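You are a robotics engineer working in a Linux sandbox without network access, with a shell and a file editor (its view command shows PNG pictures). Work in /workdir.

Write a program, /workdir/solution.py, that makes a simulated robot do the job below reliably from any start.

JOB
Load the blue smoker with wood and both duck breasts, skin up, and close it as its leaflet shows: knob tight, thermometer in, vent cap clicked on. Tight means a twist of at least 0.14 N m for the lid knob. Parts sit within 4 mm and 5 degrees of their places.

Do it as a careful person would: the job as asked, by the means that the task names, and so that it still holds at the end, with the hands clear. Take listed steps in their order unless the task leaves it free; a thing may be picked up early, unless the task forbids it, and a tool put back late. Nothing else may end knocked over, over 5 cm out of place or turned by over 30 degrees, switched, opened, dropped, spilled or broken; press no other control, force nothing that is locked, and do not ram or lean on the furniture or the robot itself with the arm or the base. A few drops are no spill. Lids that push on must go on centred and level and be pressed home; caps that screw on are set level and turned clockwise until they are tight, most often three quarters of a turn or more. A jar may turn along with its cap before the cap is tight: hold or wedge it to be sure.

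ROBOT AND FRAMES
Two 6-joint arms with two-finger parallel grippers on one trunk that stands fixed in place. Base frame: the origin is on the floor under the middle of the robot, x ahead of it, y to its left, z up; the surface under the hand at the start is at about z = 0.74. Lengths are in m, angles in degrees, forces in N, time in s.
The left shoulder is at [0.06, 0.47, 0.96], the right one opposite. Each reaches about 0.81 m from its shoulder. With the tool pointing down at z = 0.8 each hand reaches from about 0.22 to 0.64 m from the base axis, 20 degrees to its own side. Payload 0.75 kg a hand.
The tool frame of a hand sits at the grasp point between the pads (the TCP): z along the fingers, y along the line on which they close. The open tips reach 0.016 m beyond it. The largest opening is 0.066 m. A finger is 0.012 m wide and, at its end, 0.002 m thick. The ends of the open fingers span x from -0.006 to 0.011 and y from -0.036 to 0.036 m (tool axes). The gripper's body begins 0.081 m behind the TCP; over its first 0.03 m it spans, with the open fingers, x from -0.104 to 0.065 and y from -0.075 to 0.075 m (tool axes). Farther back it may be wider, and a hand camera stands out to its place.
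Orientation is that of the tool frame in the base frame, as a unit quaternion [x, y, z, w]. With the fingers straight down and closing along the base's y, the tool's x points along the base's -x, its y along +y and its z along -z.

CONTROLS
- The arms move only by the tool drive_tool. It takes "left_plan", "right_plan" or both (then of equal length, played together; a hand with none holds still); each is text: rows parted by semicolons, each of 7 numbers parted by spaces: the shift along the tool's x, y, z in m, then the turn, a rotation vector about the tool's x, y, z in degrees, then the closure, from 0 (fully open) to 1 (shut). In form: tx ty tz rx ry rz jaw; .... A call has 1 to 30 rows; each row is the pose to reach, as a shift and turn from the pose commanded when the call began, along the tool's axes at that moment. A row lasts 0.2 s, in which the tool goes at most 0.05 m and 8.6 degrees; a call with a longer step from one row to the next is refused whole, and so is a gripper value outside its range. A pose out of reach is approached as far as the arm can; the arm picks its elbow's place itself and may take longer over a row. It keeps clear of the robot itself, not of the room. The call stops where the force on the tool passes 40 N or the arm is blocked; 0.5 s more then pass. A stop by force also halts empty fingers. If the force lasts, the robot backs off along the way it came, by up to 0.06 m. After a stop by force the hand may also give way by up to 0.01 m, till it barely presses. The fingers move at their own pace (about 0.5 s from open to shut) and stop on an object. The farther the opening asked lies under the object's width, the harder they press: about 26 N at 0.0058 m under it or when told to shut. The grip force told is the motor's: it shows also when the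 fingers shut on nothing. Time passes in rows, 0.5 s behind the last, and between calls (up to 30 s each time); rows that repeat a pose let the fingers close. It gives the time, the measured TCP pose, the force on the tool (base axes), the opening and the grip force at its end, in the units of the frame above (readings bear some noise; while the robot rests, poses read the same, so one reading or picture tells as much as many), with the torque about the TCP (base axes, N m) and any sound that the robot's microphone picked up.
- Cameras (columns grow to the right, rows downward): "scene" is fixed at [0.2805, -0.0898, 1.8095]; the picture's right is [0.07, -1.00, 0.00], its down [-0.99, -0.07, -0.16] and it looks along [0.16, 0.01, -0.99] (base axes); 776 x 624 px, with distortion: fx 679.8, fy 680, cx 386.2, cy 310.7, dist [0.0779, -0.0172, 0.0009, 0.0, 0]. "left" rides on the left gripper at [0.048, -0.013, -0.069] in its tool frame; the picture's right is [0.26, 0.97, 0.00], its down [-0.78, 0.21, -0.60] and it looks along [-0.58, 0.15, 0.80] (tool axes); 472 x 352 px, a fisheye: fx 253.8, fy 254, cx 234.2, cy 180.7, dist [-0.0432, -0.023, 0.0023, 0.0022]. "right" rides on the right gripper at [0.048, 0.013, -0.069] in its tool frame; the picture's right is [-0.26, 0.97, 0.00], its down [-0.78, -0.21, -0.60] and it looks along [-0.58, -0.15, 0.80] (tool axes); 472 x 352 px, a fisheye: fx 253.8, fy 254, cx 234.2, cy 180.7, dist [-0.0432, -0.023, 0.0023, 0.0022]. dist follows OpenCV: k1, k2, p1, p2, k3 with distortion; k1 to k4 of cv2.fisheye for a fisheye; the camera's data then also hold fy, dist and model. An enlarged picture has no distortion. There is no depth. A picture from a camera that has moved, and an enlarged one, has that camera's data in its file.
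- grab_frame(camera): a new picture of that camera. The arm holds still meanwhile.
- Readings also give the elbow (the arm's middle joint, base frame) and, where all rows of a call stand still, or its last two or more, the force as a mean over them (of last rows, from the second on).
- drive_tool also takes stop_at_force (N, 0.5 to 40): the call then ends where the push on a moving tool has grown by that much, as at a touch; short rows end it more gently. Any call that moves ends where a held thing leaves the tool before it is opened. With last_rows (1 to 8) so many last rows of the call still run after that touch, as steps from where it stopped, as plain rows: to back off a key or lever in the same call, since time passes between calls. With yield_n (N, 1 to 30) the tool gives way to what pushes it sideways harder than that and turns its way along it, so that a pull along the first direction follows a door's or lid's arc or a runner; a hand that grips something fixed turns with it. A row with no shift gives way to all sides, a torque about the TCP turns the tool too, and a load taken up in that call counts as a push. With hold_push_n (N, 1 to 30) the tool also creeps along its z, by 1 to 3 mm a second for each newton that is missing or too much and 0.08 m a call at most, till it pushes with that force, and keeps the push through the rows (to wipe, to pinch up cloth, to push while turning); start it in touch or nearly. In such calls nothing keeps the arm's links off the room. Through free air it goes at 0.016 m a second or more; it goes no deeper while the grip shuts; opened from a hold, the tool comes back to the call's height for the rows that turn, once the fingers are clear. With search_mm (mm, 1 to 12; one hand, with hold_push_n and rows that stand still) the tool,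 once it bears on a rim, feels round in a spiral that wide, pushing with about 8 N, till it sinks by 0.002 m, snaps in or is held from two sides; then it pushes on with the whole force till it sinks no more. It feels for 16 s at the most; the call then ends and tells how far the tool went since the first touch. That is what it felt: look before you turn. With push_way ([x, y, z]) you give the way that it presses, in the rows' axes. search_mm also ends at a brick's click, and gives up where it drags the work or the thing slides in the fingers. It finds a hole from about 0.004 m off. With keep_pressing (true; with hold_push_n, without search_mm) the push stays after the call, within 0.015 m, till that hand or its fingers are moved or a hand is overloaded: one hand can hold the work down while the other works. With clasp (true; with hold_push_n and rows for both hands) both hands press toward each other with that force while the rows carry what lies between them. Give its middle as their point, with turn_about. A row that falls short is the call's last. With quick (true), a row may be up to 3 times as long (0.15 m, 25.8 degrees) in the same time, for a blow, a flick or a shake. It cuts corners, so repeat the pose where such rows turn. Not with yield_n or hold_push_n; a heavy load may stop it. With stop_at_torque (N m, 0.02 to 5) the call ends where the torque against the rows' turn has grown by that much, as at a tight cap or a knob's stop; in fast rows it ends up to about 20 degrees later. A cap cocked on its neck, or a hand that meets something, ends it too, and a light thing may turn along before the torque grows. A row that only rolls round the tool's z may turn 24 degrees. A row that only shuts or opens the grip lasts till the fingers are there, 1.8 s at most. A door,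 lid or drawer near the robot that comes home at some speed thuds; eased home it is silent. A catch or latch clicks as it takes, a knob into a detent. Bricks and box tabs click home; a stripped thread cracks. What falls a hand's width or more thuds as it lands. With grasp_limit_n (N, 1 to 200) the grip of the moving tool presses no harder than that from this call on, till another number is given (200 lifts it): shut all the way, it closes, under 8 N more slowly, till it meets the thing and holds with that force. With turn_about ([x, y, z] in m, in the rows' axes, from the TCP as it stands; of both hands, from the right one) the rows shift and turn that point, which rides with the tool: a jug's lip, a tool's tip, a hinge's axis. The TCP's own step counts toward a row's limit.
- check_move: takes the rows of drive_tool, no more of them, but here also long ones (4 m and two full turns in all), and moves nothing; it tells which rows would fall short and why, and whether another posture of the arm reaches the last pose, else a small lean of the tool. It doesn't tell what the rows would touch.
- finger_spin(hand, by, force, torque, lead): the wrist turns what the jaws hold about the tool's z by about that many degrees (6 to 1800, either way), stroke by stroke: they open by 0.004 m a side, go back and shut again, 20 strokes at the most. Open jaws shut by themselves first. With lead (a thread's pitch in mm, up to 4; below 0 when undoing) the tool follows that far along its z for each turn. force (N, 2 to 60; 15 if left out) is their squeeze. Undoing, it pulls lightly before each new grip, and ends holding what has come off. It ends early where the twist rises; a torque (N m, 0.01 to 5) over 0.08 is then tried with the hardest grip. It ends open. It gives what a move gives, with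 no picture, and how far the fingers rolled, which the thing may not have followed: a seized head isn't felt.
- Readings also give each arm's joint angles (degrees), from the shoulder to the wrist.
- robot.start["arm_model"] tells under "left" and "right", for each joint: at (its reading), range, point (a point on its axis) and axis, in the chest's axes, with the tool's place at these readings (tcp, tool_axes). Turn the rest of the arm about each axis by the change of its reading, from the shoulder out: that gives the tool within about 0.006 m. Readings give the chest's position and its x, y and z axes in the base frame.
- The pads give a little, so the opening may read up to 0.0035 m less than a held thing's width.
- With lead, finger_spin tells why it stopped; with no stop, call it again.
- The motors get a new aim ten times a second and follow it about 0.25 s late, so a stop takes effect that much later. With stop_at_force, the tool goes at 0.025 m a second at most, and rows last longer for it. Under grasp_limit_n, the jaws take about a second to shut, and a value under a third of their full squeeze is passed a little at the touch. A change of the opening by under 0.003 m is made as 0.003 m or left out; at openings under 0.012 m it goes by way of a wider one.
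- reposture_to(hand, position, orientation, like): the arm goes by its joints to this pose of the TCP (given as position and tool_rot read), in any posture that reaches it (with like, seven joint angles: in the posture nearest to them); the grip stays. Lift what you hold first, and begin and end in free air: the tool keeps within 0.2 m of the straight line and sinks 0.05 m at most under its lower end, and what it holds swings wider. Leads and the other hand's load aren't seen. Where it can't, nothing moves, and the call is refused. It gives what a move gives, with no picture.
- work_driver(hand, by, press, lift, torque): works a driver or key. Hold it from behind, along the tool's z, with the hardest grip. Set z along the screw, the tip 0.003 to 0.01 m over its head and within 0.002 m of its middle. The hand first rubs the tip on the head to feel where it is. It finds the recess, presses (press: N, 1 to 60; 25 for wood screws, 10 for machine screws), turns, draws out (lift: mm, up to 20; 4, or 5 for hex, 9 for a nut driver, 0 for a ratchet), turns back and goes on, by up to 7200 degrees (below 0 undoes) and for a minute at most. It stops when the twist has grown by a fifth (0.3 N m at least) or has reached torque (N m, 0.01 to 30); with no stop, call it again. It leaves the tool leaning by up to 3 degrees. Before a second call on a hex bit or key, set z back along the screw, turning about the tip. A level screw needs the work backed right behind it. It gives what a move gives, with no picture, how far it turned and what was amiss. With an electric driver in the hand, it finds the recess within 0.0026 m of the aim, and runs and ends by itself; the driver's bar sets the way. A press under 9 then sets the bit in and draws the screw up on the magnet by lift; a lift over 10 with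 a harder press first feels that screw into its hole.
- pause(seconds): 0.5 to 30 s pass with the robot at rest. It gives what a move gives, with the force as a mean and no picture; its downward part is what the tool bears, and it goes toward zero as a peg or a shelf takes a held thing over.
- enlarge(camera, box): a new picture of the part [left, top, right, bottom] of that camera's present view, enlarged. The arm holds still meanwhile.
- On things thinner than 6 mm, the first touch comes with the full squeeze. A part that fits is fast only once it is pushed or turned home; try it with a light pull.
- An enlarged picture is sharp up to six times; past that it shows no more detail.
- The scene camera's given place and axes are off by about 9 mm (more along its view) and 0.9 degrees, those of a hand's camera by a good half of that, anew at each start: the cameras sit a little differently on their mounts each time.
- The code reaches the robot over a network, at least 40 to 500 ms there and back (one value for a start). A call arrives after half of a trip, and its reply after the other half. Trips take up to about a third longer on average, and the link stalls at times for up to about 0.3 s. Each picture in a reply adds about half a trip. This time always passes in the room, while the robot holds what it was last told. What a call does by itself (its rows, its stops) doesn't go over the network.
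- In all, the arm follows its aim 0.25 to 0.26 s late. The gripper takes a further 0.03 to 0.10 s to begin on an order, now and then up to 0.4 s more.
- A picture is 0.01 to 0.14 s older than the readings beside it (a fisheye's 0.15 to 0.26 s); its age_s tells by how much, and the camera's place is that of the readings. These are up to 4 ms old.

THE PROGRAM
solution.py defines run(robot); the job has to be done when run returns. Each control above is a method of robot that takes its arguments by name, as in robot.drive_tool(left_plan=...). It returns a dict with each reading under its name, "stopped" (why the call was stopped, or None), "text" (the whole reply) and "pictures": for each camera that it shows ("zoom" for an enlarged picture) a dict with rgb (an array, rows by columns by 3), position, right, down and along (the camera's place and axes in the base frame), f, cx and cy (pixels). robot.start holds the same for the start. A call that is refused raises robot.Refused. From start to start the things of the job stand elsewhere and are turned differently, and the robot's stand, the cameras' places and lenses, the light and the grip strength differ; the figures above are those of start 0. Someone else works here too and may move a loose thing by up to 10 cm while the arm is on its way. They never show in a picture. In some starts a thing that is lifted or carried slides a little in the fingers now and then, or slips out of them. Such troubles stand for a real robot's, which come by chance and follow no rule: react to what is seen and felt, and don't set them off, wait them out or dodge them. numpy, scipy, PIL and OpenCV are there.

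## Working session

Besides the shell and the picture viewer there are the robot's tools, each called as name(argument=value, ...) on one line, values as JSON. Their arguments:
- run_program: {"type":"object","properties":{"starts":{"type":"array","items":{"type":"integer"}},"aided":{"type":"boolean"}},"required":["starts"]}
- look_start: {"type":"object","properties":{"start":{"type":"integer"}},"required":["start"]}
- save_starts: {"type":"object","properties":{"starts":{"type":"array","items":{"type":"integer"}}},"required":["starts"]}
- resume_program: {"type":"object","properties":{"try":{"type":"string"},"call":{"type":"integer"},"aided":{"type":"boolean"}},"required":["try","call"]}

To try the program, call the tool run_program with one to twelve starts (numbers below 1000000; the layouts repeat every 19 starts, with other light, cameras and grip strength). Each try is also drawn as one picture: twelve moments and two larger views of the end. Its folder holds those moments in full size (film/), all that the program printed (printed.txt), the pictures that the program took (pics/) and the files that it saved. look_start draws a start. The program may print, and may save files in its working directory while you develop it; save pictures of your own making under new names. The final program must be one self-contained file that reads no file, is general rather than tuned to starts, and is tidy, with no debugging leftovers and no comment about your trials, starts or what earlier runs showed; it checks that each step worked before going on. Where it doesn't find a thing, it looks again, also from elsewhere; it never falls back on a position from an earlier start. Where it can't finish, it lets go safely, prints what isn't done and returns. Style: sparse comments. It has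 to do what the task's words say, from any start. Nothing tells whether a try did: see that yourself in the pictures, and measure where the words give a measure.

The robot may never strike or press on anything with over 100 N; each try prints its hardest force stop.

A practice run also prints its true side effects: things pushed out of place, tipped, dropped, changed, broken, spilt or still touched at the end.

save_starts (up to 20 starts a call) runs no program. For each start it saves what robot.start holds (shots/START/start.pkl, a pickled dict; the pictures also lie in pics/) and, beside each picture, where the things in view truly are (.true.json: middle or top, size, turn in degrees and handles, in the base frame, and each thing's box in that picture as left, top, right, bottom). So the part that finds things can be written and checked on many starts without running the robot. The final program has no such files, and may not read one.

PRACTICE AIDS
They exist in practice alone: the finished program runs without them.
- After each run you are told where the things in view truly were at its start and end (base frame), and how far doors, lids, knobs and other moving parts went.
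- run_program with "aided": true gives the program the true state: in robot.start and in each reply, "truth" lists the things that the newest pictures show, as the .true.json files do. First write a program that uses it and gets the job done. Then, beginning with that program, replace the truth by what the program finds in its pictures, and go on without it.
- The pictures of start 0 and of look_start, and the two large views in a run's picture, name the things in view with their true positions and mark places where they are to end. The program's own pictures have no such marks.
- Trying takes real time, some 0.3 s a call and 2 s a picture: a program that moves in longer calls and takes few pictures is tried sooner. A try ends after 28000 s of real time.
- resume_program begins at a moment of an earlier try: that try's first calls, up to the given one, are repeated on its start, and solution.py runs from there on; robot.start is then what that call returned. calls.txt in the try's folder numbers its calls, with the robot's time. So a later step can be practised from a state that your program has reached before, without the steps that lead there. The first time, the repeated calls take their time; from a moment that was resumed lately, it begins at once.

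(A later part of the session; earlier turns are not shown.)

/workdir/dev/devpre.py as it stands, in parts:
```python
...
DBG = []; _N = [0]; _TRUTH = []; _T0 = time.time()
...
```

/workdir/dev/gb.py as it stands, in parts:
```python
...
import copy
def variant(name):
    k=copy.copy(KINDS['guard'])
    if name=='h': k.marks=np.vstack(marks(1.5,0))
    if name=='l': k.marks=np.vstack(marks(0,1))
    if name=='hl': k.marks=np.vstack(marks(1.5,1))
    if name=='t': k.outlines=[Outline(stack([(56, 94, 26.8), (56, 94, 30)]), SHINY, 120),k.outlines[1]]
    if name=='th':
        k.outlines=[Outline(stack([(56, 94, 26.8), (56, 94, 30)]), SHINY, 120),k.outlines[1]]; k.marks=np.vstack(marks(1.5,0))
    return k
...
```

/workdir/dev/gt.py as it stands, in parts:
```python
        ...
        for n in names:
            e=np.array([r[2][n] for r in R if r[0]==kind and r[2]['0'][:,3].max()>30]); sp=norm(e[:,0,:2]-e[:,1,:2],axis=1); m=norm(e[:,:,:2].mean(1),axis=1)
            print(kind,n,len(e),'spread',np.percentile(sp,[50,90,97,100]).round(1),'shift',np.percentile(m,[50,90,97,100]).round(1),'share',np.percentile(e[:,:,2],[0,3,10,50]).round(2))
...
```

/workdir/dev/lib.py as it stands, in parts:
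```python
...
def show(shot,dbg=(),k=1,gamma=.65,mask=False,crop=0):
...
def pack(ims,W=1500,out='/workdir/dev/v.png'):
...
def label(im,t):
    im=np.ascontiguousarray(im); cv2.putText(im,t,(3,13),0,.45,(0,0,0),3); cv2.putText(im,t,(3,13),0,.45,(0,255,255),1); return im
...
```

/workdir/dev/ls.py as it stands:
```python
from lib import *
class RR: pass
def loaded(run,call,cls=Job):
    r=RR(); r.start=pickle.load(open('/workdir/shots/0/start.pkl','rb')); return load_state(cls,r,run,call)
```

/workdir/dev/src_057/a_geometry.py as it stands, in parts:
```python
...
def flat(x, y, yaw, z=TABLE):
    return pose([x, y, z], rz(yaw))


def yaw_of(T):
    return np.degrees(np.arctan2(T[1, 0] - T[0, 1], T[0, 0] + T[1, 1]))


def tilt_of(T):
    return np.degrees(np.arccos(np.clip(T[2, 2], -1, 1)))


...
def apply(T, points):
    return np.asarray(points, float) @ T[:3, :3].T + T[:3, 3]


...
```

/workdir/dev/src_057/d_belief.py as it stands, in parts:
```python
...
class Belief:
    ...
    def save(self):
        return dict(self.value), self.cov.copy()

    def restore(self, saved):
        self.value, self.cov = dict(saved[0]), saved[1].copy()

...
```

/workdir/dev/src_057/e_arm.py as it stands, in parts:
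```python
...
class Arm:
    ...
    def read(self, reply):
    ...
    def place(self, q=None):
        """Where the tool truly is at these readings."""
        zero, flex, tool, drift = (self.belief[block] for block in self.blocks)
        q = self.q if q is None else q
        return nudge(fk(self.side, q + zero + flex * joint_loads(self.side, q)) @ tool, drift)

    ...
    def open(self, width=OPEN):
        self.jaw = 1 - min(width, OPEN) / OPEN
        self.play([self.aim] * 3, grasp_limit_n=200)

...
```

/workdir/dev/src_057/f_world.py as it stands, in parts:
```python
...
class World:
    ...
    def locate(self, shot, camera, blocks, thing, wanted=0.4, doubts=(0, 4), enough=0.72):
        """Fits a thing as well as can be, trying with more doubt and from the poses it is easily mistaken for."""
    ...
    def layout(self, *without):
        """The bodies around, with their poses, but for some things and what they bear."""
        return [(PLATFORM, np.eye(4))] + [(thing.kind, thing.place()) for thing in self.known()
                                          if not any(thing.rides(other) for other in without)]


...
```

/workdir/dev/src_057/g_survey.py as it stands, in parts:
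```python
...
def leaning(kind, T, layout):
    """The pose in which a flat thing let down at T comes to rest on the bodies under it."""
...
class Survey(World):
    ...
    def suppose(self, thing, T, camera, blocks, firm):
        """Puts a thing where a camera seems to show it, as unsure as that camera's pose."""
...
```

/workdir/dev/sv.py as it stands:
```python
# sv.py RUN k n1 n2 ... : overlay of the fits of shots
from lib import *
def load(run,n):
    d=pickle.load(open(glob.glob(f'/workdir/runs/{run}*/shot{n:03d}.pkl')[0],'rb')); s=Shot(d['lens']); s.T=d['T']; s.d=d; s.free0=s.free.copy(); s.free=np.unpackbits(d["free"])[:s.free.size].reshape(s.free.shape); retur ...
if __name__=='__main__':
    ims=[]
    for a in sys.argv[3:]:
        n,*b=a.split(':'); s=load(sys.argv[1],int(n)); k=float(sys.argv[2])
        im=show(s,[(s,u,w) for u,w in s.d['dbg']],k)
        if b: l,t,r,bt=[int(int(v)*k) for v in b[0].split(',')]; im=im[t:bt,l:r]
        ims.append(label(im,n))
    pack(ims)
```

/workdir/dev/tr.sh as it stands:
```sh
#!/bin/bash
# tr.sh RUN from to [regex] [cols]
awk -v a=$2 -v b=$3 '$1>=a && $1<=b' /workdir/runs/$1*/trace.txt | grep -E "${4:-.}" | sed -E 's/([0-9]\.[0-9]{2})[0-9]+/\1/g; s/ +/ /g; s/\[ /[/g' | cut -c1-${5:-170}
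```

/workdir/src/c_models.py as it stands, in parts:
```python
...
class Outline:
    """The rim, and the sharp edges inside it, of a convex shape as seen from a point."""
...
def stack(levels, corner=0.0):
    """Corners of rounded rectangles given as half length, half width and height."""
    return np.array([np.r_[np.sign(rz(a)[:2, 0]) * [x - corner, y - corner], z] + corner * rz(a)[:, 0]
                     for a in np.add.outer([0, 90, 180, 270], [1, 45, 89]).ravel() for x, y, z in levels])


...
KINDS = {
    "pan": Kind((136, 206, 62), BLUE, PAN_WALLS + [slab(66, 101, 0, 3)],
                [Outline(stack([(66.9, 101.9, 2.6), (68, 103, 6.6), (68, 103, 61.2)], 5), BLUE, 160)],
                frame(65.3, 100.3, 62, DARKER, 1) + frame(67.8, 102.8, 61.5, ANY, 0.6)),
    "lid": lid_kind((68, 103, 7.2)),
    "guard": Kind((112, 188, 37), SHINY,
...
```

View /workdir/runs/059_start181/film.png

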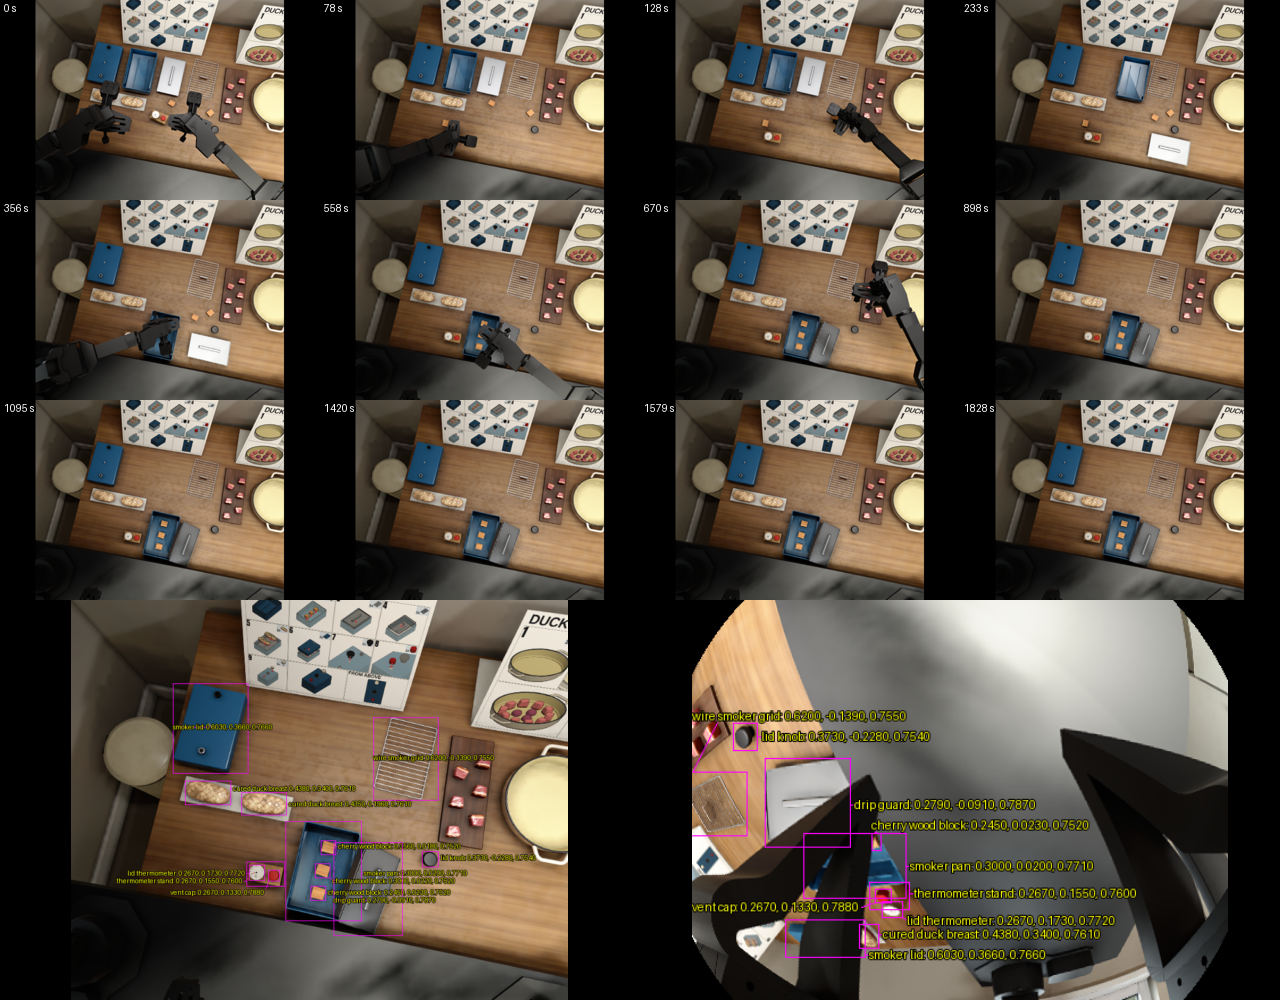

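```bash
cd /workdir/dev; grep -nE "!!!|STATE|GRASP" ../runs/059_start181/trace.txt | cut -c1-150 | tail -32; N=$(grep -n "held thing left" ../runs/059_start181/trace.txt | head -1 | cut -d: -f1); sed -n "$((N-14)),$((N+75))p" ../runs/059_start181/trace.txt | cut -c1-190
```

```text
392:115 STATE [('block', 'pan', 56, 3.3)]
393:115 GRASP pan left (90, 35, 8) [586.1 187.2 740.1]
454:137 STATE [('block', 'pan', 56, 3.3)]
455:137 GRASP pan left (0, 25, 7) [577.8  18.4 740. ]
523:162 STATE [('block', 'pan', 56, 3.3)]
524:162 GRASP pan left (180, 15, 7) [342.4  30.6 740. ]
592:187 STATE [('block', 'pan', 56, 3.3)]
593:187 GRASP block 3 left (-93, 10, 8) [318.9 208.5 739.9]
720:226 STATE [('block', 'pan', 0, 3.3)]
721:226 GRASP block 1 right (87, 0, 8) [ 448.3 -195.3  739.9]
864:269 STATE [('block', 'pan', -56, 3.3)]
865:269 GRASP block 2 right (87, 0, 8) [ 410.6 -123.8  739.7]
1013:315 STATE [('guard', 'pan', 0, 3.3)]
1014:315 GRASP guard right (-90, 0, 10) [ 274.4 -203.5  740. ]
1053:330 !!! the right arm stopped: stopped in row 18 (right hand): the held thing left the tool; the commanded pose is now the measured one 
1872:420 STATE [('guard', 'pan', 0, 3.3)]
1873:420 !!! the guard is nowhere to be seen 
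2686:507 STATE [('guard', 'pan', 0, 3.3)]
2687:507 GRASP guard left (90, 0, 10) [274.2  22.6 746.6]
2724:520 !!! the fingers closed to 0 mm on the guard 
3276:603 STATE [('guard', 'pan', 0, 3.3)]
3277:603 GRASP guard left (90, 5, 10) [274.7  22.5 745.7]
3301:610 !!! the guard is not where it was 
3386:626 STATE [('guard', 'pan', 0, 3.3)]
3387:626 GRASP guard left (90, 5, 10) [274.4  22.2 745.9]
3411:633 !!! the guard is not where it was 
4014:711 STATE [('guard', 'pan', 0, 3.3)]
4015:711 GRASP guard left (-90, 5, 10) [274.5  21.3 745.6]
4049:722 !!! the fingers closed to 0 mm on the guard 
4843:805 STATE [('guard', 'pan', 0, 3.3)]
4844:805 GRASP guard left (-90, 5, 10) [274.3  22.5 745.5]
4860:810 !!! the guard is not where it was 
324   miss [ 0.1  0.2  0.4  0.1 -0.1 -0.2] q [ 0.  -0.1  0.   0.  -0.1  0.2] way [1 0 0 0 1 1]
325 look right #99 at [ 275.3 -206.4  784.7] q [ 49.7  19.3 123.7   2.3  35.7 -38.4]
325   fit knob ok 0.59 43 [ 0.5  0.2 -0.8  0.   0.  -0.1] sd [1.2 0.7 1.2 0.6 0.6 3.8]
325   fit guard ok 0.8 78 [-0.1 -0.2 -0.2  0.  -0.1  0.1] sd [0.6 0.6 0.6 0.2 0.3 0.3]
325   AUDIT guard vs world err [-3.1  2.5  0.2] yaw -0.1 tilt est 0.1 true 0 
325   grasp miss [ 0.2  0.4  0.9 -0.1  0.  -0.3]
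326 play right 5 dev [ 0.1  0.1  0.  -0.2  0.1  0.2] F [-2.3 -1.4  5.6] w 11.4 {'grasp_limit_n': 200} 
327 play right 8 dev [ 0.1  2.5  0.4  0.  -0.1 -0. ] F [  0.   -1.3 -11.9] w 11.4 {} 
327   miss [-0.7 -0.3 -2.6 -0.3  0.5  0.1] q [-0.   0.5 -0.2  0.3  0.2 -0.3] way [1 1 1 0 0 1]
328 look right #100 at [ 274.  -207.4  803.5] q [ 49.7  16.5 123.1   2.5  39.8 -38.7]
328   fit guard ok 0.85 65 [-0.1 -0.2  0.   0.3  0.1  0.1] sd [1.  1.3 1.3 2.1 1.5 1.5]
328   fit knob ok 0.59 38 [ 0.4  0.  -0.5  0.   0.   0.1] sd [1.1 0.7 1.3 0.6 0.6 3.7]
329 play right 13 dev [ 0.1  2.1  0.8 -0.2 -0.1  0.4] F [  0.6  -0.9 -11.1] w 11.4 {} 
329   miss [ 0.7 -1.2  0.5 -0.3 -0.3 -0.5] q [ 0.  -0.1  0.1 -0.5  0.1  0.8] way [1 1 1 1 0 0]
330 play right 27 dev [ -2.6 -11.9  22.5  -0.3  -9.4  21.2] F [1.6 3.4 0.3] w 0.0 {} stopped in row 18 (right hand): the held thing left the tool; the commanded pose is now the measured one
330 !!! the right arm stopped: stopped in row 18 (right hand): the held thing left the tool; the commanded pose is now the measured one 
331 play right 5 dev [-0.   1.8  0.3 -0.  -0.  -0. ] F [1.9 2.4 0.5] w 0.0 {'grasp_limit_n': 200} 
332 play right 5 dev [-0.   1.8  0.4 -0.  -0.1 -0. ] F [1.3 1.7 0.8] w 0.0 {'grasp_limit_n': 200} 
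333 play right 3 dev [ 0.   1.8  0.4 -0.1 -0.1  0. ] F [1.1 0.1 0.4] w 18.9 {'grasp_limit_n': 200} 
334 jump right [  20. -200. 1030.] q [ 97.3 -16.7 114.1   2.   81.3   7.2] miss [-0.2  0.2 -0.1  0.  -0.1 -0. ] 
335 SURVEY #101
335 FIND guard area [(0.38, array([274., -88.]), 0), (0.3, array([248.,   2.]), 0), (0.27, array([332.,  -6.]), 0), (0.21, array([192., -68.]), 0)]
336 zoom #102
336   fit guard BAD 0.2 24 [ 1.6  2.5  0.5  0.6  0.9 -1.2] sd [7.7 7.7 4.4 7.  7.  3.3]
336    as 0 [273.8 -93.7 740. ] None False -0.04 -> [273.8 -93.7 740. ] 0
336   fit guard BAD 0.2 24 [ 1.6  2.5  0.5  0.6  0.9 -1.2] sd [7.7 7.7 4.4 7.  7.  3.3]
336    as 0 [273.8 -93.7 740. ] None False -0.04 -> [273.8 -93.7 740. ] 0
336   fit guard ok 0.43 75 [ -5.6  13.2  -0.8  -8.6 -10.9  -3.6] sd [7.7 7.7 4.4 7.  7.  3.3]
336    as 31 [273.8 -93.1 805.5] None False 0.39 -> [268.2 -79.9 804.8] 17
337 zoom #103
337   fit guard BAD 0.21 26 [ 1.1 -1.3 -0.5 -2.2  1.  -3.2] sd [7.7 7.7 4.4 7.  7.  3.3]
337    as 0 [246.7   0.7 743.9] None False -0.04 -> [246.7   0.7 743.9] 0
337   fit guard BAD 0.18 15 [-0.6 -0.5 -0.1 -0.8 -1.8  0.3] sd [7.7 7.7 4.4 7.  7.  3.3]
337    as 0 [246.6   0.6 740. ] None False -0.04 -> [246.6   0.6 740. ] 0
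337   fit guard BAD 0.37 60 [ 2.4 -8.2  0.  -7.7  3.4  2.5] sd [7.7 7.7 4.4 7.  7.  3.3]
337    as 0 [246.8   0.8 802.8] None False -0.04 -> [246.8   0.8 802.8] 0
338 zoom #104
338   fit guard BAD 0.25 32 [-0.8 -6.2  2.3 -1.4  0.   1.7] sd [7.7 7.7 4.4 7.  7.  3.3]
338    as 0 [334.4  -7.7 743.5] None False -0.04 -> [334.4  -7.7 743.5] 0
338   fit guard BAD 0.2 25 [-0.5 -5.4  1.2  0.8 -0.2  2.1] sd [7.7 7.7 4.4 7.  7.  3.3]
338    as 0 [334.6  -7.8 740. ] None False -0.04 -> [334.6  -7.8 740. ] 0
338   fit guard BAD 0.15 18 [-5.8 -1.   0.4 -5.4  0.2 -0.8] sd [7.7 7.7 4.4 7.  7.  3.3]
338    as 0 [334.2  -7.5 802.5] None False -0.04 -> [334.2  -7.5 802.5] 0
339 zoom #105
339   fit guard BAD 0.07 3 [-10.6  11.    0.   -5.6  -4.6   2.3] sd [7.7 7.7 4.4 7.  7.  3.3]
339    as 0 [187.9 -72.8 740. ] None False -0.04 -> [187.9 -72.8 740. ] 0
339   fit guard BAD 0.07 3 [-10.6  11.    0.   -5.6  -4.6   2.3] sd [7.7 7.7 4.4 7.  7.  3.3]
339    as 0 [187.9 -72.8 740. ] None False -0.04 -> [187.9 -72.8 740. ] 0
339   fit guard BAD 0.1 15 [ 0.4  6.4 -0.5 -3.5  6.4  1.4] sd [7.7 7.7 4.4 7.  7.  3.3]
339    as 18 [188.3 -72.3 833. ] None False -0.04 -> [188.3 -72.3 833. ] 18
339 FIND guard area [(0.4, array([274., -90.]), 0), (0.31, array([248.,   2.]), 0), (0.26, array([334.,  -6.]), 0), (0.21, array([ 192., -120.]), 0)]
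340 zoom #106
340   fit guard BAD 0.24 28 [ 0.6 -0.7 -0.2  0.9 -0.4 -4.9] sd [7.7 7.7 4.4 7.  7.  3.3]
340    as 0 [274. -90. 740.] None False -0.04 -> [274. -90. 740.] 0
340   fit guard BAD 0.24 28 [ 0.6 -0.7 -0.2  0.9 -0.4 -4.9] sd [7.7 7.7 4.4 7.  7.  3.3]
340    as 0 [274. -90. 740.] None False -0.04 -> [274. -90. 740.] 0
340   fit guard BAD 0.25 46 [-6.8  2.  -0.3 -4.1  6.5 -5.1] sd [7.7 7.7 4.4 7.  7.  3.3]
340    as 10 [274.  -89.4 819.1] None False -0.04 -> [274.  -89.4 819.1] 10
341 zoom #107
341   fit guard BAD 0.24 24 [ -0.6  -6.4  -1.1 -10.8   3.1   1.8] sd [7.7 7.7 4.4 7.  7.  3.3]
341    as 0 [248.1   2.1 743.8] None False -0.04 -> [248.1   2.1 743.8] 0
341   fit guard BAD 0.29 35 [ 8.2 -1.3 -2.8 -0.7 -3.5  6. ] sd [7.7 7.7 4.4 7.  7.  3.3]
341    as 0 [248.   2. 740.] None False -0.04 -> [248.   2. 740.] 0
341   fit guard BAD 0.3 48 [ 1.1 -3.1 -0.8 13.1  1.6  4.9] sd [7.7 7.7 4.4 7.  7.  3.3]
341    as 0 [248.2   2.2 802.8] None False -0.04 -> [248.2   2.2 802.8] 0
342 zoom #108
342   fit guard BAD 0.26 31 [-0.4 -8.3  2.4 -2.  -0.2  1.2] sd [7.7 7.7 4.4 7.  7.  3.3]
342    as 0 [333.8  -5.9 743.5] None False -0.04 -> [333.8  -5.9 743.5] 0
342   fit guard BAD 0.21 25 [-1.  -8.2  0.5 -1.   0.8  1.5] sd [7.7 7.7 4.4 7.  7.  3.3]
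342    as 0 [334.  -6. 740.] None False -0.04 -> [334.  -6. 740.] 0
342   fit guard BAD 0.18 27 [-2.9 -3.  -0.5 -4.   4.1 -1. ] sd [7.7 7.7 4.4 7.  7.  3.3]
342    as 0 [333.6  -5.8 802.5] None False -0.04 -> [333.6  -5.8 802.5] 0
343 zoom #109
343   fit guard BAD 0.14 10 [-2.1  0.   0.1 -0.2 -2.6 -3.6] sd [7.7 7.7 4.4 7.  7.  3.3]
343    as 0 [ 192. -120.  740.] None False -0.04 -> [ 192. -120.  740.] 0
343   fit guard BAD 0.14 10 [-2.1  0.   0.1 -0.2 -2.6 -3.6] sd [7.7 7.7 4.4 7.  7.  3.3]
343    as 0 [ 192. -120.  740.] None False -0.04 -> [ 192. -120.  740.] 0
343   fit guard BAD 0.13 15 [ 5.3  6.6 -0.1 -4.5  4.9  0.3] sd [7.7 7.7 4.4 7.  7.  3.3]
343    as 25 [ 192.4 -119.3  830. ] None False -0.04 -> [ 192.4 -119.3  830. ] 25
343 MERIT guard 0 0.33
343   fit lid BAD 0.82 176 [-0.   0.3  0.7  0.  -0.  -0. ] sd [0.6 0.6 1.7 0.2 0.2 0.2]
343   fit pan BAD 0.56 187 [-0.4  0.4  0.2 -0.  -0.   0. ] sd [0.4 0.4 1.7 0.2 0.2 0.1]
343   fit stand BAD 0.76 85 [ 0.1  0.3  0.4 -0.1  0.  -0. ] sd [0.4 0.7 4.  0.3 0.3 0.3]
343   fit grid BAD 0.91 272 [ 0.  -0.  -0.1  0.   0.   0. ] sd [0.6 0.4 1.8 0.2 0.1 0.1]
343   fit board BAD 0.98 140 [ 0.1  0.2  0.   0.   0.  -0. ] sd [0.4 0.5 1.3 0.1 0.2 0.1]
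343   fit knob BAD 0.98 60 [ 0.2 -0.  -0.6 -0.1  0.1  0. ] sd [0.8 2.2 8.8 0.6 0.6 3.6]
343 FIND guard area [(0.38, array([274., -88.]), 0), (0.3, array([248.,   2.]), 0), (0.27, array([332.,  -6.]), 0), (0.21, array([192., -68.]), 0)]
344 zoom #110
344   fit guard BAD 0.28 34 [ 1.1  1.8  1.2 -0.9 -0.5 -1.2] sd [7.7 7.7 4.4 7.  7.  3.3]
344    as 0 [273.8 -93.7 740. ] None False -0.04 -> [273.8 -93.7 740. ] 0
```

```bash
cd /workdir; cat src/h_plan.py
```

```text
# ---------------------------------------------------------------- grasps and places

class Hold:
    """The tool's pose on a thing, with the fingertips at a point."""

    def __init__(self, point, R, width, room, cost):
        self.point, self.T, self.cost = point, pose(point - R @ TIP, R), cost
        self.width, self.opening, self.release = width, min(OPEN, width + 2 * room), min(OPEN, width + 7)
        self.least = max(1.2, min(width - 4, 0.8 * width))
        self.note = round(yaw_of(R @ DOWN)), round(tilt_of(R @ DOWN)), room  # DEV


def holds(point, widths, lean, tilts=(0,), rooms=(8, 4.5), cost=0):
    """Holds for each direction of the closing line in widths that lean by up to lean and reach down to a point."""
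    return [Hold(point + 4.8 * abs(ry(a)[0, 2]) * EZ, rz(yaw) @ rx(tilt) @ ry(-a) @ DOWN, width, room,
                 cost + (a / 20) ** 2 + (tilt / 4) ** 2 + (room < 7))
            for yaw, width in widths.items() for a in range(-(lean // 10) * 5, lean + 1, 5)
            for tilt in tilts for room in rooms]


def coaxial(z):
    """Holds from which the last joint alone turns a knob or dial."""
    turns = [rz(yaw) @ DOWN for yaw in range(0, 360, 15)]
    return [Hold(R @ TIP + (16 + z) * EZ, R, 36, room, room < 7) for R in turns for room in (8, 4.5)]


def slanted(z, widths, step=10):
    """Holds through a point of a thing's axis from all sides, for when it has tipped over."""
    turns = [(rz(yaw) @ ry(a) @ DOWN, width) for yaw, width in widths.items() for a in range(-175, 180, step)]
    return [Hold(z * EZ + 3 * R[:, 2], R, width, 7, 0) for R, width in turns]


@lru_cache(None)
def behind(sort, heading):
    """Holds with both fingers just behind a thing, to push it toward a heading in its own frame."""
    (z, width, _), kind, back = PUSHES[sort], KINDS[sort], -rz(heading)[:, 0]
    rear, choices = (kind.wire[kind.wire[:, 2] > z - 4] @ back).max() + 2.5, []
    for a, b, yaw in itertools.product(range(-15, 41 if sort == "grid" else 31, 5), range(-20, 21, 5), (90, 270)):
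        R = rz(heading + 90) @ rx(a) @ ry(b) @ rz(yaw) @ DOWN
        hand = apply(pose(z * EZ - R @ TIP, R), hand_body(width).wire)
        overhang = -(hand[hand[:, 2] < kind.high[2] + 3] @ back).min()
        if overhang < 40:
            choices.append(Hold((rear + overhang) * back + z * EZ, R, width, 0, (tilt_of(R @ DOWN) / 20) ** 2))
    return choices


def all_round(width, step=15):
    return dict.fromkeys(range(0, 360, step), width)


SIDEWAYS = 0, -3, 3, -6, 6
BLOCK_WIDTHS, DUCK_WIDTHS = {-3: 26.5, 87: 30.3, 177: 26.5, 267: 30.3}, {0: 50, 180: 50}
HOLDS = {
    "block": holds((0, 0, 3.5), BLOCK_WIDTHS, 30) + holds((0, 0, 7.5), BLOCK_WIDTHS, 30, cost=3),
    "duck": holds((0, 0, 4), DUCK_WIDTHS, 40, SIDEWAYS) + holds((0, 0, 10.2), DUCK_WIDTHS, 40, cost=14),
    "guard": holds((0, 0, 28.5), {90: 12, 270: 12}, 45, SIDEWAYS, (10,)),
    "grid": holds((0, 0, 10), {0: 3, 180: 3}, 45, SIDEWAYS, (10,)),
    "lid": holds((0, 0, 42), all_round(6), 35, rooms=(10,)),
    "knob": coaxial(13) + holds((0, 0, 13), all_round(36, 30), 25, cost=4),
    "cap": holds((0, 0, 5), all_round(24), 0) + holds((0, 0, 5), all_round(24, 30), 25, cost=4),
    "thermometer": holds((0, 0, 41), all_round(36), 0) + holds((0, 0, 41), all_round(36, 30), 25, cost=4),
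    "stand": holds((0, 0, 18), {0: 44, 180: 44}, 40),
}
SLANTED = {"block": slanted(8.5, BLOCK_WIDTHS), "cap": slanted(8.5, all_round(24, 45)),
           "knob": slanted(19, all_round(36, 45)), "thermometer": slanted(44.5, all_round(36, 45)),
           "duck": slanted(12, DUCK_WIDTHS, 5)}
KNOB_RIM, DIAL_RIM = coaxial(13), coaxial(41)
CAP_TOP = holds((0, 0, 17), all_round(0), 0, rooms=(17,))
LONG_WALLS = [hold for x in (-66.5, 66.5) for hold in holds((x, 0, 49.5), {90: 3, 270: 3}, 45, SIDEWAYS, (8,))]
SHORT_WALLS = {z: [hold for y in (-101.5, 101.5) for hold in holds((0, y, z), {0: 3, 180: 3}, 30, SIDEWAYS, (7,))]
               for z in (42, 52)}
BAR_ENDS = [hold for y in (-43, 43) for hold in holds((0, y, 28.5), {90: 12, 270: 12}, 45, SIDEWAYS, (10,))]
# The height and opening of the fingers and the headings for pushing a thing.
PUSHES = {"stand": (22, 40, (90, 270)), "grid": (18, 24, (90, 270)), "duck": (11, 16, (0, 180)),
          "block": (7, 12, range(0, 360, 90)), "knob": (16, 14, range(0, 360, 45))}


def strain(arm, T):
    """What a tool pose costs for being near the end of the arm's reach."""
    q = ik(arm.side, T) if T[2, 2] < -0.33 else None
    if q is None or q[1] > 69 or q[2] < 41 or q[4] < 14 or q[4] > 115 or abs(q[5]) > 162:
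        return np.inf
    return (np.maximum(0, [(q[1] - 64) / 3, (65 - q[2]) / 12, (30 - q[4]) / 10, (abs(q[5]) - 140) / 15]) ** 2).sum()


def crowding(T, width, kind, place, layout):
    """What a tool pose costs for being near the thing it takes and those around."""
    hand = hand_body(round(width))
    if hand.lowest(T) < TABLE + 2 or HOUSING.lowest(T) < TABLE + 8:
        return np.inf
    gap = clearance(hand, T, layout, 8)
    if gap < 2 or hand.gap(T, kind, place, 2) < 1:
        return np.inf
    return (8 - gap) ** 2 / 10 + (14 - hand.gap(T, PLATFORM, np.eye(4), 14)) ** 2 / 25  # the arm shuns its own base


def plan_move(arms, sort, start, goals, before, after, limit=40.0):
    """The cheapest (cost, arm, hold, goal) that takes a thing from start to one of the goals, or None."""
    kind, options, best, picks = KINDS[sort], [], None, {}
    tipped = start is not None and is_tipped(start)

    def effort(arm, T):
        return strain(arm, T) + tipped * ((tilt_of(T @ pose(R=DOWN)) / 30) ** 2 + (20 * T[2, 1]) ** 2)

    for arm, hold in itertools.product(arms, SLANTED.get(sort, []) if tipped else HOLDS[sort]):
        cost = hold.cost + (effort(arm, start @ hold.T) if start is not None else 0)
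        if cost < limit:
            options += [(cost + effort(arm, goal @ hold.T), arm, hold, goal) for goal in goals
                        if abs((goal @ hold.T)[2, 1]) < 0.2]
    for cost, arm, hold, goal in sorted(options, key=lambda option: option[0]):
        if cost >= limit:
            break
        if start is not None:
            if hold not in picks:
                picks[hold] = crowding(start @ hold.T, hold.opening, kind, start, before)
            cost += picks[hold]
        if cost < limit:
            cost += crowding(goal @ hold.T, hold.release, kind, goal, after)
        if cost < limit - 0.2 and (start is None or arm.path(*(raised(T @ hold.T, 70) for T in (start, goal)), 60)):
            best, limit = (cost, arm, hold, goal), cost - 0.3
    return best


def plan_touch(arms, thing, choices, layout):
    """The best (arm, hold) for working on a thing where it is."""
    def cost(option):
        arm, hold = option
        T = thing.place() @ hold.T
        return hold.cost + strain(arm, T) + (8 - clearance(hand_body(round(hold.opening)), T, layout, 8)) ** 2 / 10

    best = min(itertools.product(arms, choices), key=cost)
    if cost(best) == np.inf:
        raise Trouble(f"no hand reaches the {thing.sort}")
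    return best


def plan_drag(arms, thing, choices, goal, layout):
    """The (arm, hold, pose) that slides a thing farthest toward a goal with the least strain, or None."""
    start, options, best, limit = thing.place(), [], None, np.inf
    way = between(start, goal)
    for arm, hold in itertools.product(arms, choices):
        worst = 0
        for share in np.linspace(0, 1, 13):
            worst = max(worst, strain(arm, nudge(start, share * way) @ hold.T))
            if worst == np.inf:
                break
            pushing = (start[:3, :3] @ hold.point)[:2] @ way[:2] < 0
            if share * norm(way[:2]) > 15 or share == 1:
                cost = hold.cost / 2 + worst + 3 * worst ** 2 + 2 * pushing + 25 * (1 - share)
                options.append((cost, arm, hold, nudge(start, share * way)))
    for cost, arm, hold, end in sorted(options, key=lambda option: option[0]):
        for T in (start, end):
            if cost < limit:
                cost += crowding(T @ hold.T, hold.opening, thing.kind, T, layout)
        if cost < limit:
            best, limit = (arm, hold, end), cost
    return best
```

```bash
cd /workdir/dev; grep -n -A12 "def is_tipped\|def heights" ../src/a_geometry.py; cat > g7.py <<'E'
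from ls import *
from sv import load
import gb
j=loaded('059_start181',315); g=j.things['guard']; z=load('059_start181',102)
print([t for t in z.d['truth'] if 'guard' in t['name']])
T0=flat(274,-88,-100); g.last=T0; g.found=False
base=KINDS['guard']; ims=[]
for tone in (0,0.15,0.3):
    base.outlines[0].tone=(tone,0,0)
    for lay in (j.layout(g),j.layout(g)[1:]):
        for dx in (0,):
            U=leaning(base,flat(274+dx,-90,-100),lay); b=j.belief.save()
            j.suppose(g,U,j.scene_camera,['scene'],False); DBG.clear()
            sh=j.locate(z,j.scene_camera,['scene'],g,0.3,doubts=(0,))
            print(tone,len(lay),U[:3,3],round(tilt_of(U)),'share',round(sh,2),apply(g.place(),base.middle),round(tilt_of(g.place())),round(yaw_of(g.place())))
            j.belief.restore(b); g.found=False
    ims.append(label(show(z,DBG,.6),str(tone)))
pack(ims)
E
python3 g7.py
```

```text
74:def is_tipped(T):
75-    return bool(tilt_of(T) > 45)
76-
77-
78-def apply(T, points):
79-    return np.asarray(points, float) @ T[:3, :3].T + T[:3, 3]
80-
81-
82-def nudge(T, step):
83-    return pose(T[:3, 3] + step[:3], turn(step[3:]) @ T[:3, :3])
84-
85-
86-def between(A, B):
--
158:def heights(points, layout):
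159-    """The height of the topmost surface over some points of the table; layout lists (body, pose)."""
160-    eye, points = np.r_[points[0, :2], 1e5], np.c_[points[:, :2], np.full(len(points), TABLE)]
161-    hits = [solid.crossing(apply(inv(T), eye), apply(inv(T), points), 0) for body, T in layout for solid in body.solids]
162-    return eye[2] + np.minimum(1, np.min(hits, 0)) * (TABLE - eye[2])
163-
164-
165-def box(xs, ys, zs):
166-    return Solid(list(itertools.product(xs, ys, zs)))
167-
168-
169-def slab(a, b, z0, z1):
170-    return box((-a, a), (-b, b), (z0, z1))
[{'name': 'drip guard', 'centre': [0.279, -0.091, 0.787], 'size': [0.112, 0.188, 0.037], 'yaw': -101.0, 'tilt': 35, 'foot_top_z': [0.74, 0.834]}]
0 14 [274.  -90.  812.3] 34 share 0.41 [276.2  -73.02 828.16] 15 -104
0 13 [274.   -90.   777.18] 29 share 0.48 [275.53 -81.24 795.26] 21 -102
0.15 14 [274.  -90.  812.3] 34 share 0.41 [273.17 -83.1  828.44] 18 -103
0.15 13 [274.   -90.   777.18] 29 share 0.82 [274.14 -89.04 787.22] 36 -101
0.3 14 [274.  -90.  812.3] 34 share 0.37 [271.76 -83.72 828.82] 18 -104
0.3 13 [274.   -90.   777.18] 29 share 0.82 [274.13 -89.06 786.65] 36 -101
```

View /workdir/dev/v.png

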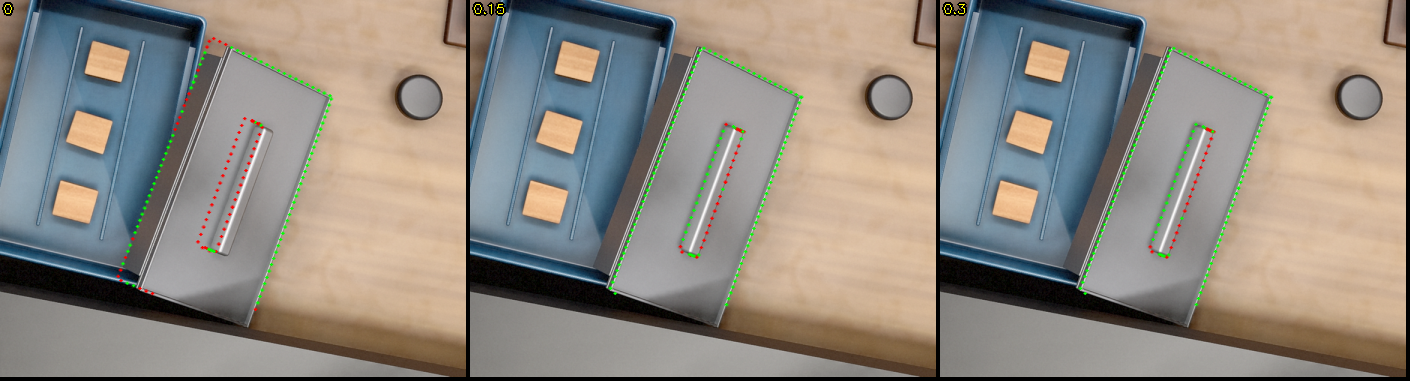

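```bash
cd /workdir/dev; python3 - <<'E'
s=open('gb.py').read()
a=s.index("def variant"); b=s.index("def one")
s=s[:a]+'''def variant(name):
    k=copy.copy(KINDS['guard']); k.outlines=[Outline(stack([(56, 94, 26.8), (56, 94, 30)]), (float(name),0,0), 120),k.outlines[1]]
    return k
'''+s[b:]
open('gb.py','w').write(s)
E
sed -i "s/r\[2\]\['0'\]/r[2][names[0]]/" gt.py; time python3 gb.py 0.15 0.3; python3 gt.py 0.15 0.3
```

```text
hand 0.15 168 |y| [0.7 1.4 1.8 2. ] >2.5: 0 mean y 0.49 |x| [0.4 0.8 1.2] share [0.75 0.89]
hand 0.3 168 |y| [0.7 1.4 1.8 2. ] >2.5: 0 mean y 0.47 |x| [0.4 0.8 1.2] share [0.75 0.89]
hand-held 0.15 318 |y| [0.6 1.5 2.5 3. ] >2.5: 11 mean y 0.24 |x| [0.4 1.  2.7] share [0.65 0.82]
hand-held 0.3 318 |y| [0.6 1.6 2.8 3. ] >2.5: 13 mean y 0.23 |x| [0.4 1.  2.7] share [0.63 0.83]
zoom 0.15 216 |y| [0.4 1.  1.2 1.3] >2.5: 0 mean y 0.41 |x| [0.4 0.9 1.7] share [0.81 0.92]
zoom 0.3 216 |y| [0.4 0.9 1.2 1.3] >2.5: 0 mean y 0.41 |x| [0.4 0.9 1.7] share [0.81 0.92]
zoom-held 0.15 333 |y| [0.4 1.1 3.  3.8] >2.5: 18 mean y 0.17 |x| [0.4 1.  2.1] share [0.85 0.99]
zoom-held 0.3 333 |y| [0.4 1.1 3.  3.8] >2.5: 18 mean y 0.17 |x| [0.4 0.9 2. ] share [0.86 1.  ]
hand 0.15 166 spread [ 1.2  8.   9.9 10.6] shift [0.8 2.8 3.4 4.2] share [0.32 0.45 0.52 0.76]
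hand 0.3 166 spread [ 1.4  9.5 10.7 14.6] shift [0.9 3.2 5.6 6.7] share [0.32 0.46 0.52 0.76]
scene 0.15 84 spread [0.7 1.3 1.8 2.2] shift [1.  1.6 1.9 2.6] share [0.67 0.77 0.82 0.88]
scene 0.3 84 spread [0.6 1.  1.3 1.9] shift [1.  1.6 2.  2.5] share [0.69 0.78 0.82 0.88]
zoom 0.15 1 spread [0.1 0.1 0.1 0.1] shift [0.2 0.2 0.2 0.2] share [0.78 0.78 0.78 0.78]
zoom 0.3 1 spread [1.1 1.1 1.1 1.1] shift [0.7 0.7 0.7 0.7] share [0.76 0.76 0.76 0.77]
real	1m16.508s
user	2m27.424s
sys	0m1.863s
```

```bash
cd /workdir/dev; ./tr.sh 059_start177 0 2000 "GRASP|!!!|STATE|INSPECT guard|AUDIT stand|REST guard" 170 | tail -62
```

```text
65 GRASP block 2 right (87, 0, 8) [370.9 -53. 739.9]
95 STATE [('block', 'pan', 56, 3.3)]
95 GRASP block 3 left (87, 0, 8) [427.9 108.4 739.9]
128 STATE [('block', 'pan', 56, 3.3)]
128 GRASP guard left (91, 45, 10) [606.1 19.4 740. ]
152 STATE [('block', 'pan', 56, 3.3)]
152 GRASP guard right (89, 30, 10) [475.2 19.6 739.8]
185 STATE [('block', 'pan', 56, 3.3)]
185 GRASP pan left (91, 30, 8) [585.6 186.6 740.4]
208 STATE [('block', 'pan', 56, 3.3)]
208 GRASP pan left (1, 25, 7) [557.8 11.7 740. ]
232 STATE [('block', 'pan', 56, 3.3)]
232 GRASP pan left (180, 15, 7) [337.6 14.7 740. ]
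251 STATE [('block', 'pan', 56, 3.3)]
251 GRASP block 3 left (87, 0, 8) [290.1 264.3 740. ]
299 STATE [('block', 'pan', 0, 3.3)]
299 GRASP block 1 right (87, 0, 8) [365.5 -136.2 739.8]
342 STATE [('block', 'pan', -56, 3.3)]
342 GRASP block 2 right (87, 0, 8) [277.1 -122.1 739.8]
392 STATE [('block', 'pan', 0, 3.3)]
392 GRASP block 1 left (-3, 0, 8) [295.3 16.7 743.8]
421 STATE [('guard', 'pan', 0, 3.3)]
421 GRASP guard right (-90, 0, 10) [304.2 -378.3 739.9]
438 !!! the right arm stopped: stopped in row 29 (right hand): the held thing left the tool; the commanded pose is now the measured one 
447 STATE [('guard', 'pan', 0, 3.3)]
447 GRASP guard right (90, 0, 10) [297.5 -14.2 771.6]
504 REST guard -0.16
515 INSPECT guard 0.84 [-4.2 -0.7 3.4] 4.2 1.0
515 STATE [('guard', 'pan', 0, 3.3)]
515 GRASP guard left (90, 0, 10) [293.9 18.2 743.7]
545 INSPECT guard 0.92 [0.4 -0.6 3.3] 0.7 0.1
545 STATE [('grid', 'pan', 0, 46.5)]
545 GRASP grid right (-179, 26, 10) [605.1 -138.5 740.4]
587 STATE [('duck', 'pan', 46.6, 49.5)]
587 GRASP duck 2 left (0, 0, 8) [412.9 375. 747.9]
631 STATE [('duck', 'pan', -46.6, 49.5)]
631 GRASP duck 1 left (0, 0, 8) [410.8 231.3 748. ]
647 !!! the left arm stopped: stopped in row 10 (left hand): the held thing left the tool; the commanded pose is now the measured one 
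656 STATE [('duck', 'pan', -46.6, 49.5)]
656 GRASP duck 1 left (0, 5, 8) [416.4 231.9 748.1]
700 STATE [('lid', 'pan', 0, 55)]
700 GRASP lid left (-60, 0, 10) [588.5 360.4 740.3]
749 STATE [('knob', 'lid', 0, 44)]
749 GRASP knob right (0, 0, 8) [343.9 -225.1 740.1]
781 STATE [('cap', 'lid', -70.1, 41.5)]
781 GRASP knob left (0, 0, 8) [294.1 14.7 837. ]
838 STATE [('cap', 'lid', -70.1, 41.5)]
838 GRASP cap left (0, 0, 8) [292.5 136.3 780.1]
870 STATE [('thermometer', 'lid', 83.3, 14)]
870 GRASP cap left (0, 0, 17) [225.1 14.2 836.6]
889 STATE [('thermometer', 'lid', 83.3, 14)]
889 GRASP thermometer left (-105, 0, 8) [290.7 176. 745.7]
926 STATE []
926 GRASP stand left (0, 35, 8) [291.3 158. 739.6]
939 AUDIT stand vs world err [-2. 0.4 -0.4] yaw 0.7 tilt est 0.1 true 0 
949 AUDIT stand vs world err [-2. 1.8 0.4] yaw 0.8 tilt est 0.6 true 1 
958 AUDIT stand vs world err [-1.9 1.5 0. ] yaw 0.4 tilt est 0.1 true 0 
962 STATE []
962 GRASP stand left (86, 32, 0) [491.1 24.5 740. ]
977 STATE []
977 GRASP stand left (89, 21, 0) [450. 23.5 740. ]
992 STATE []
```

```bash
cd /workdir/dev; ./tr.sh 059_start177 955 2000 "." 170 | grep -v "miss \[" | tail -90; cat sth.py; python3 sth.py 059_start177 | tail
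```

```text
955 play left 3 dev [-0. 1.8 0.4 0. 0. 0.1] F [10.8 -6.1 -2. ] w 43.2 {} 
956 play left 3 dev [-0. 1.8 0.4 0.1 0. 0.1] F [10.6 -6.1 -3.6] w 51.2 {'grasp_limit_n': 200} 
957 play left 10 dev [-0.1 3.4 0. 0.2 0.1 0.1] F [8.6 -6.1 -7.5] w 51.2 {} 
958 look left #287 at [495. 32.2 827.1] q [-35.5 57. 49.3 -36. 64.8 86.5]
958 fit stand ok 0.84 76 [-0.2 -0.5 0.4 0.3 -0.1 -0.4] sd [2.4 2.4 1.2 0.4 0.4 2. ]
958 AUDIT stand vs world err [-1.9 1.5 0. ] yaw 0.4 tilt est 0.1 true 0 
959 play left 8 dev [-0.1 2.8 0.6 0.4 -0.2 0. ] F [25.9 -18.6 -0.8] w 51.2 {} 
961 SURVEY #288
961 fit stand BAD 0.84 100 [0.2 1.5 0.5 -0. -0. 0.1] sd [2.3 1.1 5. 0.3 0.3 0.5]
961 fit board BAD 0.99 140 [0.1 0.2 -0.3 0. 0. -0. ] sd [0.6 0.4 1.5 0.1 0.1 0.1]
962 zoom #289
962 fit lid ok 0.93 95 [-0.1 0. 0.4 -0. 0. 0. ] sd [1.6 1.5 1.9 0.1 0.1 0.7]
962 fit thermometer ok 0.9 79 [2.6 -0.3 -7.8 -0. 0.1 0.1] sd [4.2 2.2 10.4 0.6 0.6 3. ]
962 dial -0.1
962 INSPECT thermometer 0.9 [0.6 83.3 13.9] 0.6 0.0
962 AUDIT thermometer vs lid err [-0.6 0.5 0.1] yaw 0.5 tilt est 0.2 true 0 true rel [1. 84. 13.5] yaw -1.0
962 STATE []
962 GRASP stand left (86, 32, 0) [491.1 24.5 740. ]
964 play left 3 dev [-0.1 0.5 0.6 0.4 0.3 -0.2] F [-15.1 13.9 -0.5] w 66.0 {'grasp_limit_n': 200} 
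965 look left #290 at [538.1 16.2 916.2] q [-41.4 47. 49.9 -10.1 51. -13.8]
965 fit left ok 0.98 102 [-0. 0. 0.1 0. 0. 0. ] sd [0.1 0.1 0.1 0.1 0.1 0.1]
966 play left 9 dev [0.1 0.5 -0.2 0.3 0.3 -0.2] F [2.4 -1.4 5.6] w 40.0 {} 
967 look left #291 at [536.8 16.3 831. ] q [-41.5 52.1 56.8 -12.5 39.6 -9.8]
967 fit stand ok 0.96 45 [0.1 1.7 0. -0. 0. 0.2] sd [1.6 1.6 1.2 0.4 0.4 0.7]
968 play left 5 dev [0.1 0.6 -0.5 0.1 0.8 0. ] F [1.8 -2.3 5.8] w 40.0 {} 
969 look left #292 at [537.4 18.3 799.1] q [-41.2 54.8 57.8 -13.8 36.3 -8.3]
969 fit stand ok 0.88 49 [0.2 -0.1 -0.2 -0.1 0. 0.1] sd [0.8 0.7 0.8 0.4 0.4 0.6]
970 play left 9 dev [0.3 0.7 -0.3 0.3 0.8 -0.3] F [-3.6 4.3 4.6] w 40.0 {} 
971 play left 24 dev [0.3 2.6 0.1 -0.4 -0.1 0.4] F [12.5 -10.7 -6.4] w 40.0 {} 
972 play left 15 dev [0.1 3.1 0.5 -0. -0.1 -0.1] F [0.5 -0.5 -8.9] w 40.0 {} 
973 look left #293 at [484.3 16.6 857.1] q [-45.2 41.1 72.8 -10.8 33.4 -14.6]
973 fit stand ok 0.96 45 [-3.9 -2.4 0.2 -0.1 0. 5.3] sd [3.3 3.2 1.2 0.4 0.4 5. ]
974 play left 6 dev [0.1 2.8 1.2 -0.3 -0.4 0.4] F [1.1 -0.4 -7.4] w 40.0 {} 
976 SURVEY #294
976 fit stand BAD 0.92 77 [-0.6 0.5 0.6 0. -0. 0.1] sd [2.2 1.1 5. 0.3 0.3 0.6]
976 fit board BAD 0.99 140 [0.1 0.2 -0.3 0. 0. -0. ] sd [0.6 0.4 1.5 0.1 0.1 0.1]
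977 zoom #295
977 fit lid ok 0.9 93 [-0. 0. 0.4 -0. 0. -0. ] sd [1.6 1.5 1.9 0.1 0.1 0.7]
977 fit thermometer ok 0.9 79 [2.6 -0.3 -8. -0. 0.1 0.1] sd [4.2 2.2 10.4 0.6 0.6 3.3]
977 dial -0.0
977 INSPECT thermometer 0.9 [0.6 83.2 13.9] 0.7 0.0
977 AUDIT thermometer vs lid err [-0.7 0.5 0.1] yaw 0.5 tilt est 0.2 true 0 true rel [1. 84. 13.5] yaw -1.0
977 STATE []
977 GRASP stand left (89, 21, 0) [450. 23.5 740. ]
979 play left 3 dev [-0.2 0.3 0.8 0.4 -0.1 -0. ] F [-3.9 2.3 1.9] w 66.0 {'grasp_limit_n': 200} 
980 look left #296 at [491.1 19.4 916.1] q [-42.2 51.7 37.9 -14.4 74.1 -26. ]
980 fit left ok 0.98 103 [0. 0. 0. 0. -0. -0.] sd [0.1 0.1 0.1 0.1 0.1 0.1]
980 fit stand ok 0.98 102 [-1.1 -0.4 0.8 -0. 0. -0. ] sd [1.7 1.7 1.4 0.4 0.4 0.7]
981 play left 9 dev [-0.1 0.4 -0. 0.3 0.4 -0. ] F [1. -2.5 5.6] w 40.0 {} 
982 look left #297 at [489.6 21.7 831.8] q [-42.1 54.6 48.3 -15.8 62. -21.6]
982 fit stand ok 0.97 92 [-0. 0.2 -0.3 -0. -0. 0. ] sd [1. 1. 1.1 0.4 0.4 0.6]
983 play left 5 dev [0.2 0.6 -0.5 0.3 0.8 -0.4] F [0. 0.3 3.7] w 40.0 {} 
984 look left #298 at [490.1 21.3 799.4] q [-42. 57.3 49.4 -16.4 58.3 -20.7]
984 fit stand ok 0.97 86 [0. 0. -0.4 -0. -0. 0. ] sd [0.7 0.7 0.9 0.4 0.4 0.6]
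985 play left 8 dev [0.2 0.5 -0.2 0.3 0.7 -0.4] F [-4.3 4. 5.2] w 40.0 {} 
986 play left 15 dev [0.4 3. 0. 0.5 0.1 -0.3] F [6. -3.9 -5.6] w 39.8 {} 
987 play left 16 dev [0.1 3. 0.9 -0.2 -0.3 0.1] F [1.8 -0.8 -7.7] w 40.0 {} 
988 look left #299 at [459.6 22.1 859.1] q [-43.7 47.4 57. -16.7 61. -17.9]
988 fit stand ok 0.94 108 [-9. 2.2 0.3 0. -0. 10. ] sd [3.2 3.2 1.2 0.4 0.4 5. ]
989 play left 6 dev [0.1 3.3 0.5 -0.2 -0. 0.6] F [2.1 -1.1 -7.1] w 40.0 {} 
991 SURVEY #300
991 fit board BAD 0.99 140 [0.1 0.2 -0.3 0. 0. -0. ] sd [0.6 0.4 1.5 0.1 0.1 0.1]
992 zoom #301
992 fit lid ok 0.92 94 [-0.3 -0. 0.3 -0. -0. -0. ] sd [1.6 1.5 1.9 0.1 0.1 0.7]
992 fit thermometer ok 0.9 79 [2.8 -0.3 -8.2 -0. 0.1 0. ] sd [4.2 2.2 10.4 0.6 0.6 3.6]
992 dial -0.1
992 INSPECT thermometer 0.9 [0.7 83.2 13.9] 0.7 0.0
992 AUDIT thermometer vs lid err [0.3 0.5 0.1] yaw 0.5 tilt est 0.3 true 0 true rel [1. 83. 13.5] yaw -1.0
992 STATE []
992 END real 1764 cpu 166
import pickle,glob,numpy as np,sys
np.set_printoptions(precision=1,suppress=True)
for f in sorted(glob.glob(f'/workdir/runs/{sys.argv[1]}*/state*.pkl'))[-5:]:
    d=pickle.load(open(f,'rb')); v=d['belief']['value']; y=lambda T:round(np.degrees(np.arctan2(T[1,0],T[0,0])),1)
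    print(f[-12:],v['stand'][:3,3],y(v['stand']),'lid',v['lid'][:3,3],y(v['lid']),'home',d['job']['home'][:3,3],y(d['job']['home']),d['job'].get('returns'))
state889.pkl [291.3 158.  739.6] -89.3 lid [295.2  13.3 794.9] -89.9 home [410.3  26.1 739.8] -129.0 None
state926.pkl [291.3 158.  739.6] -89.3 lid [295.4  13.3 794.9] -89.9 home [410.3  26.1 739.8] -129.0 None
state962.pkl [491.1  24.5 740. ] -107.6 lid [295.5  13.3 794.9] -89.9 home [410.3  26.1 739.8] -129.0 1
state977.pkl [450.   23.5 740. ] -102.0 lid [295.7  13.3 794.9] -89.9 home [410.3  26.1 739.8] -129.0 2
state992.pkl [426.5  28.  740. ] -97.0 lid [295.6  13.3 794.8] -89.9 home [410.3  26.1 739.8] -129.0 3
```

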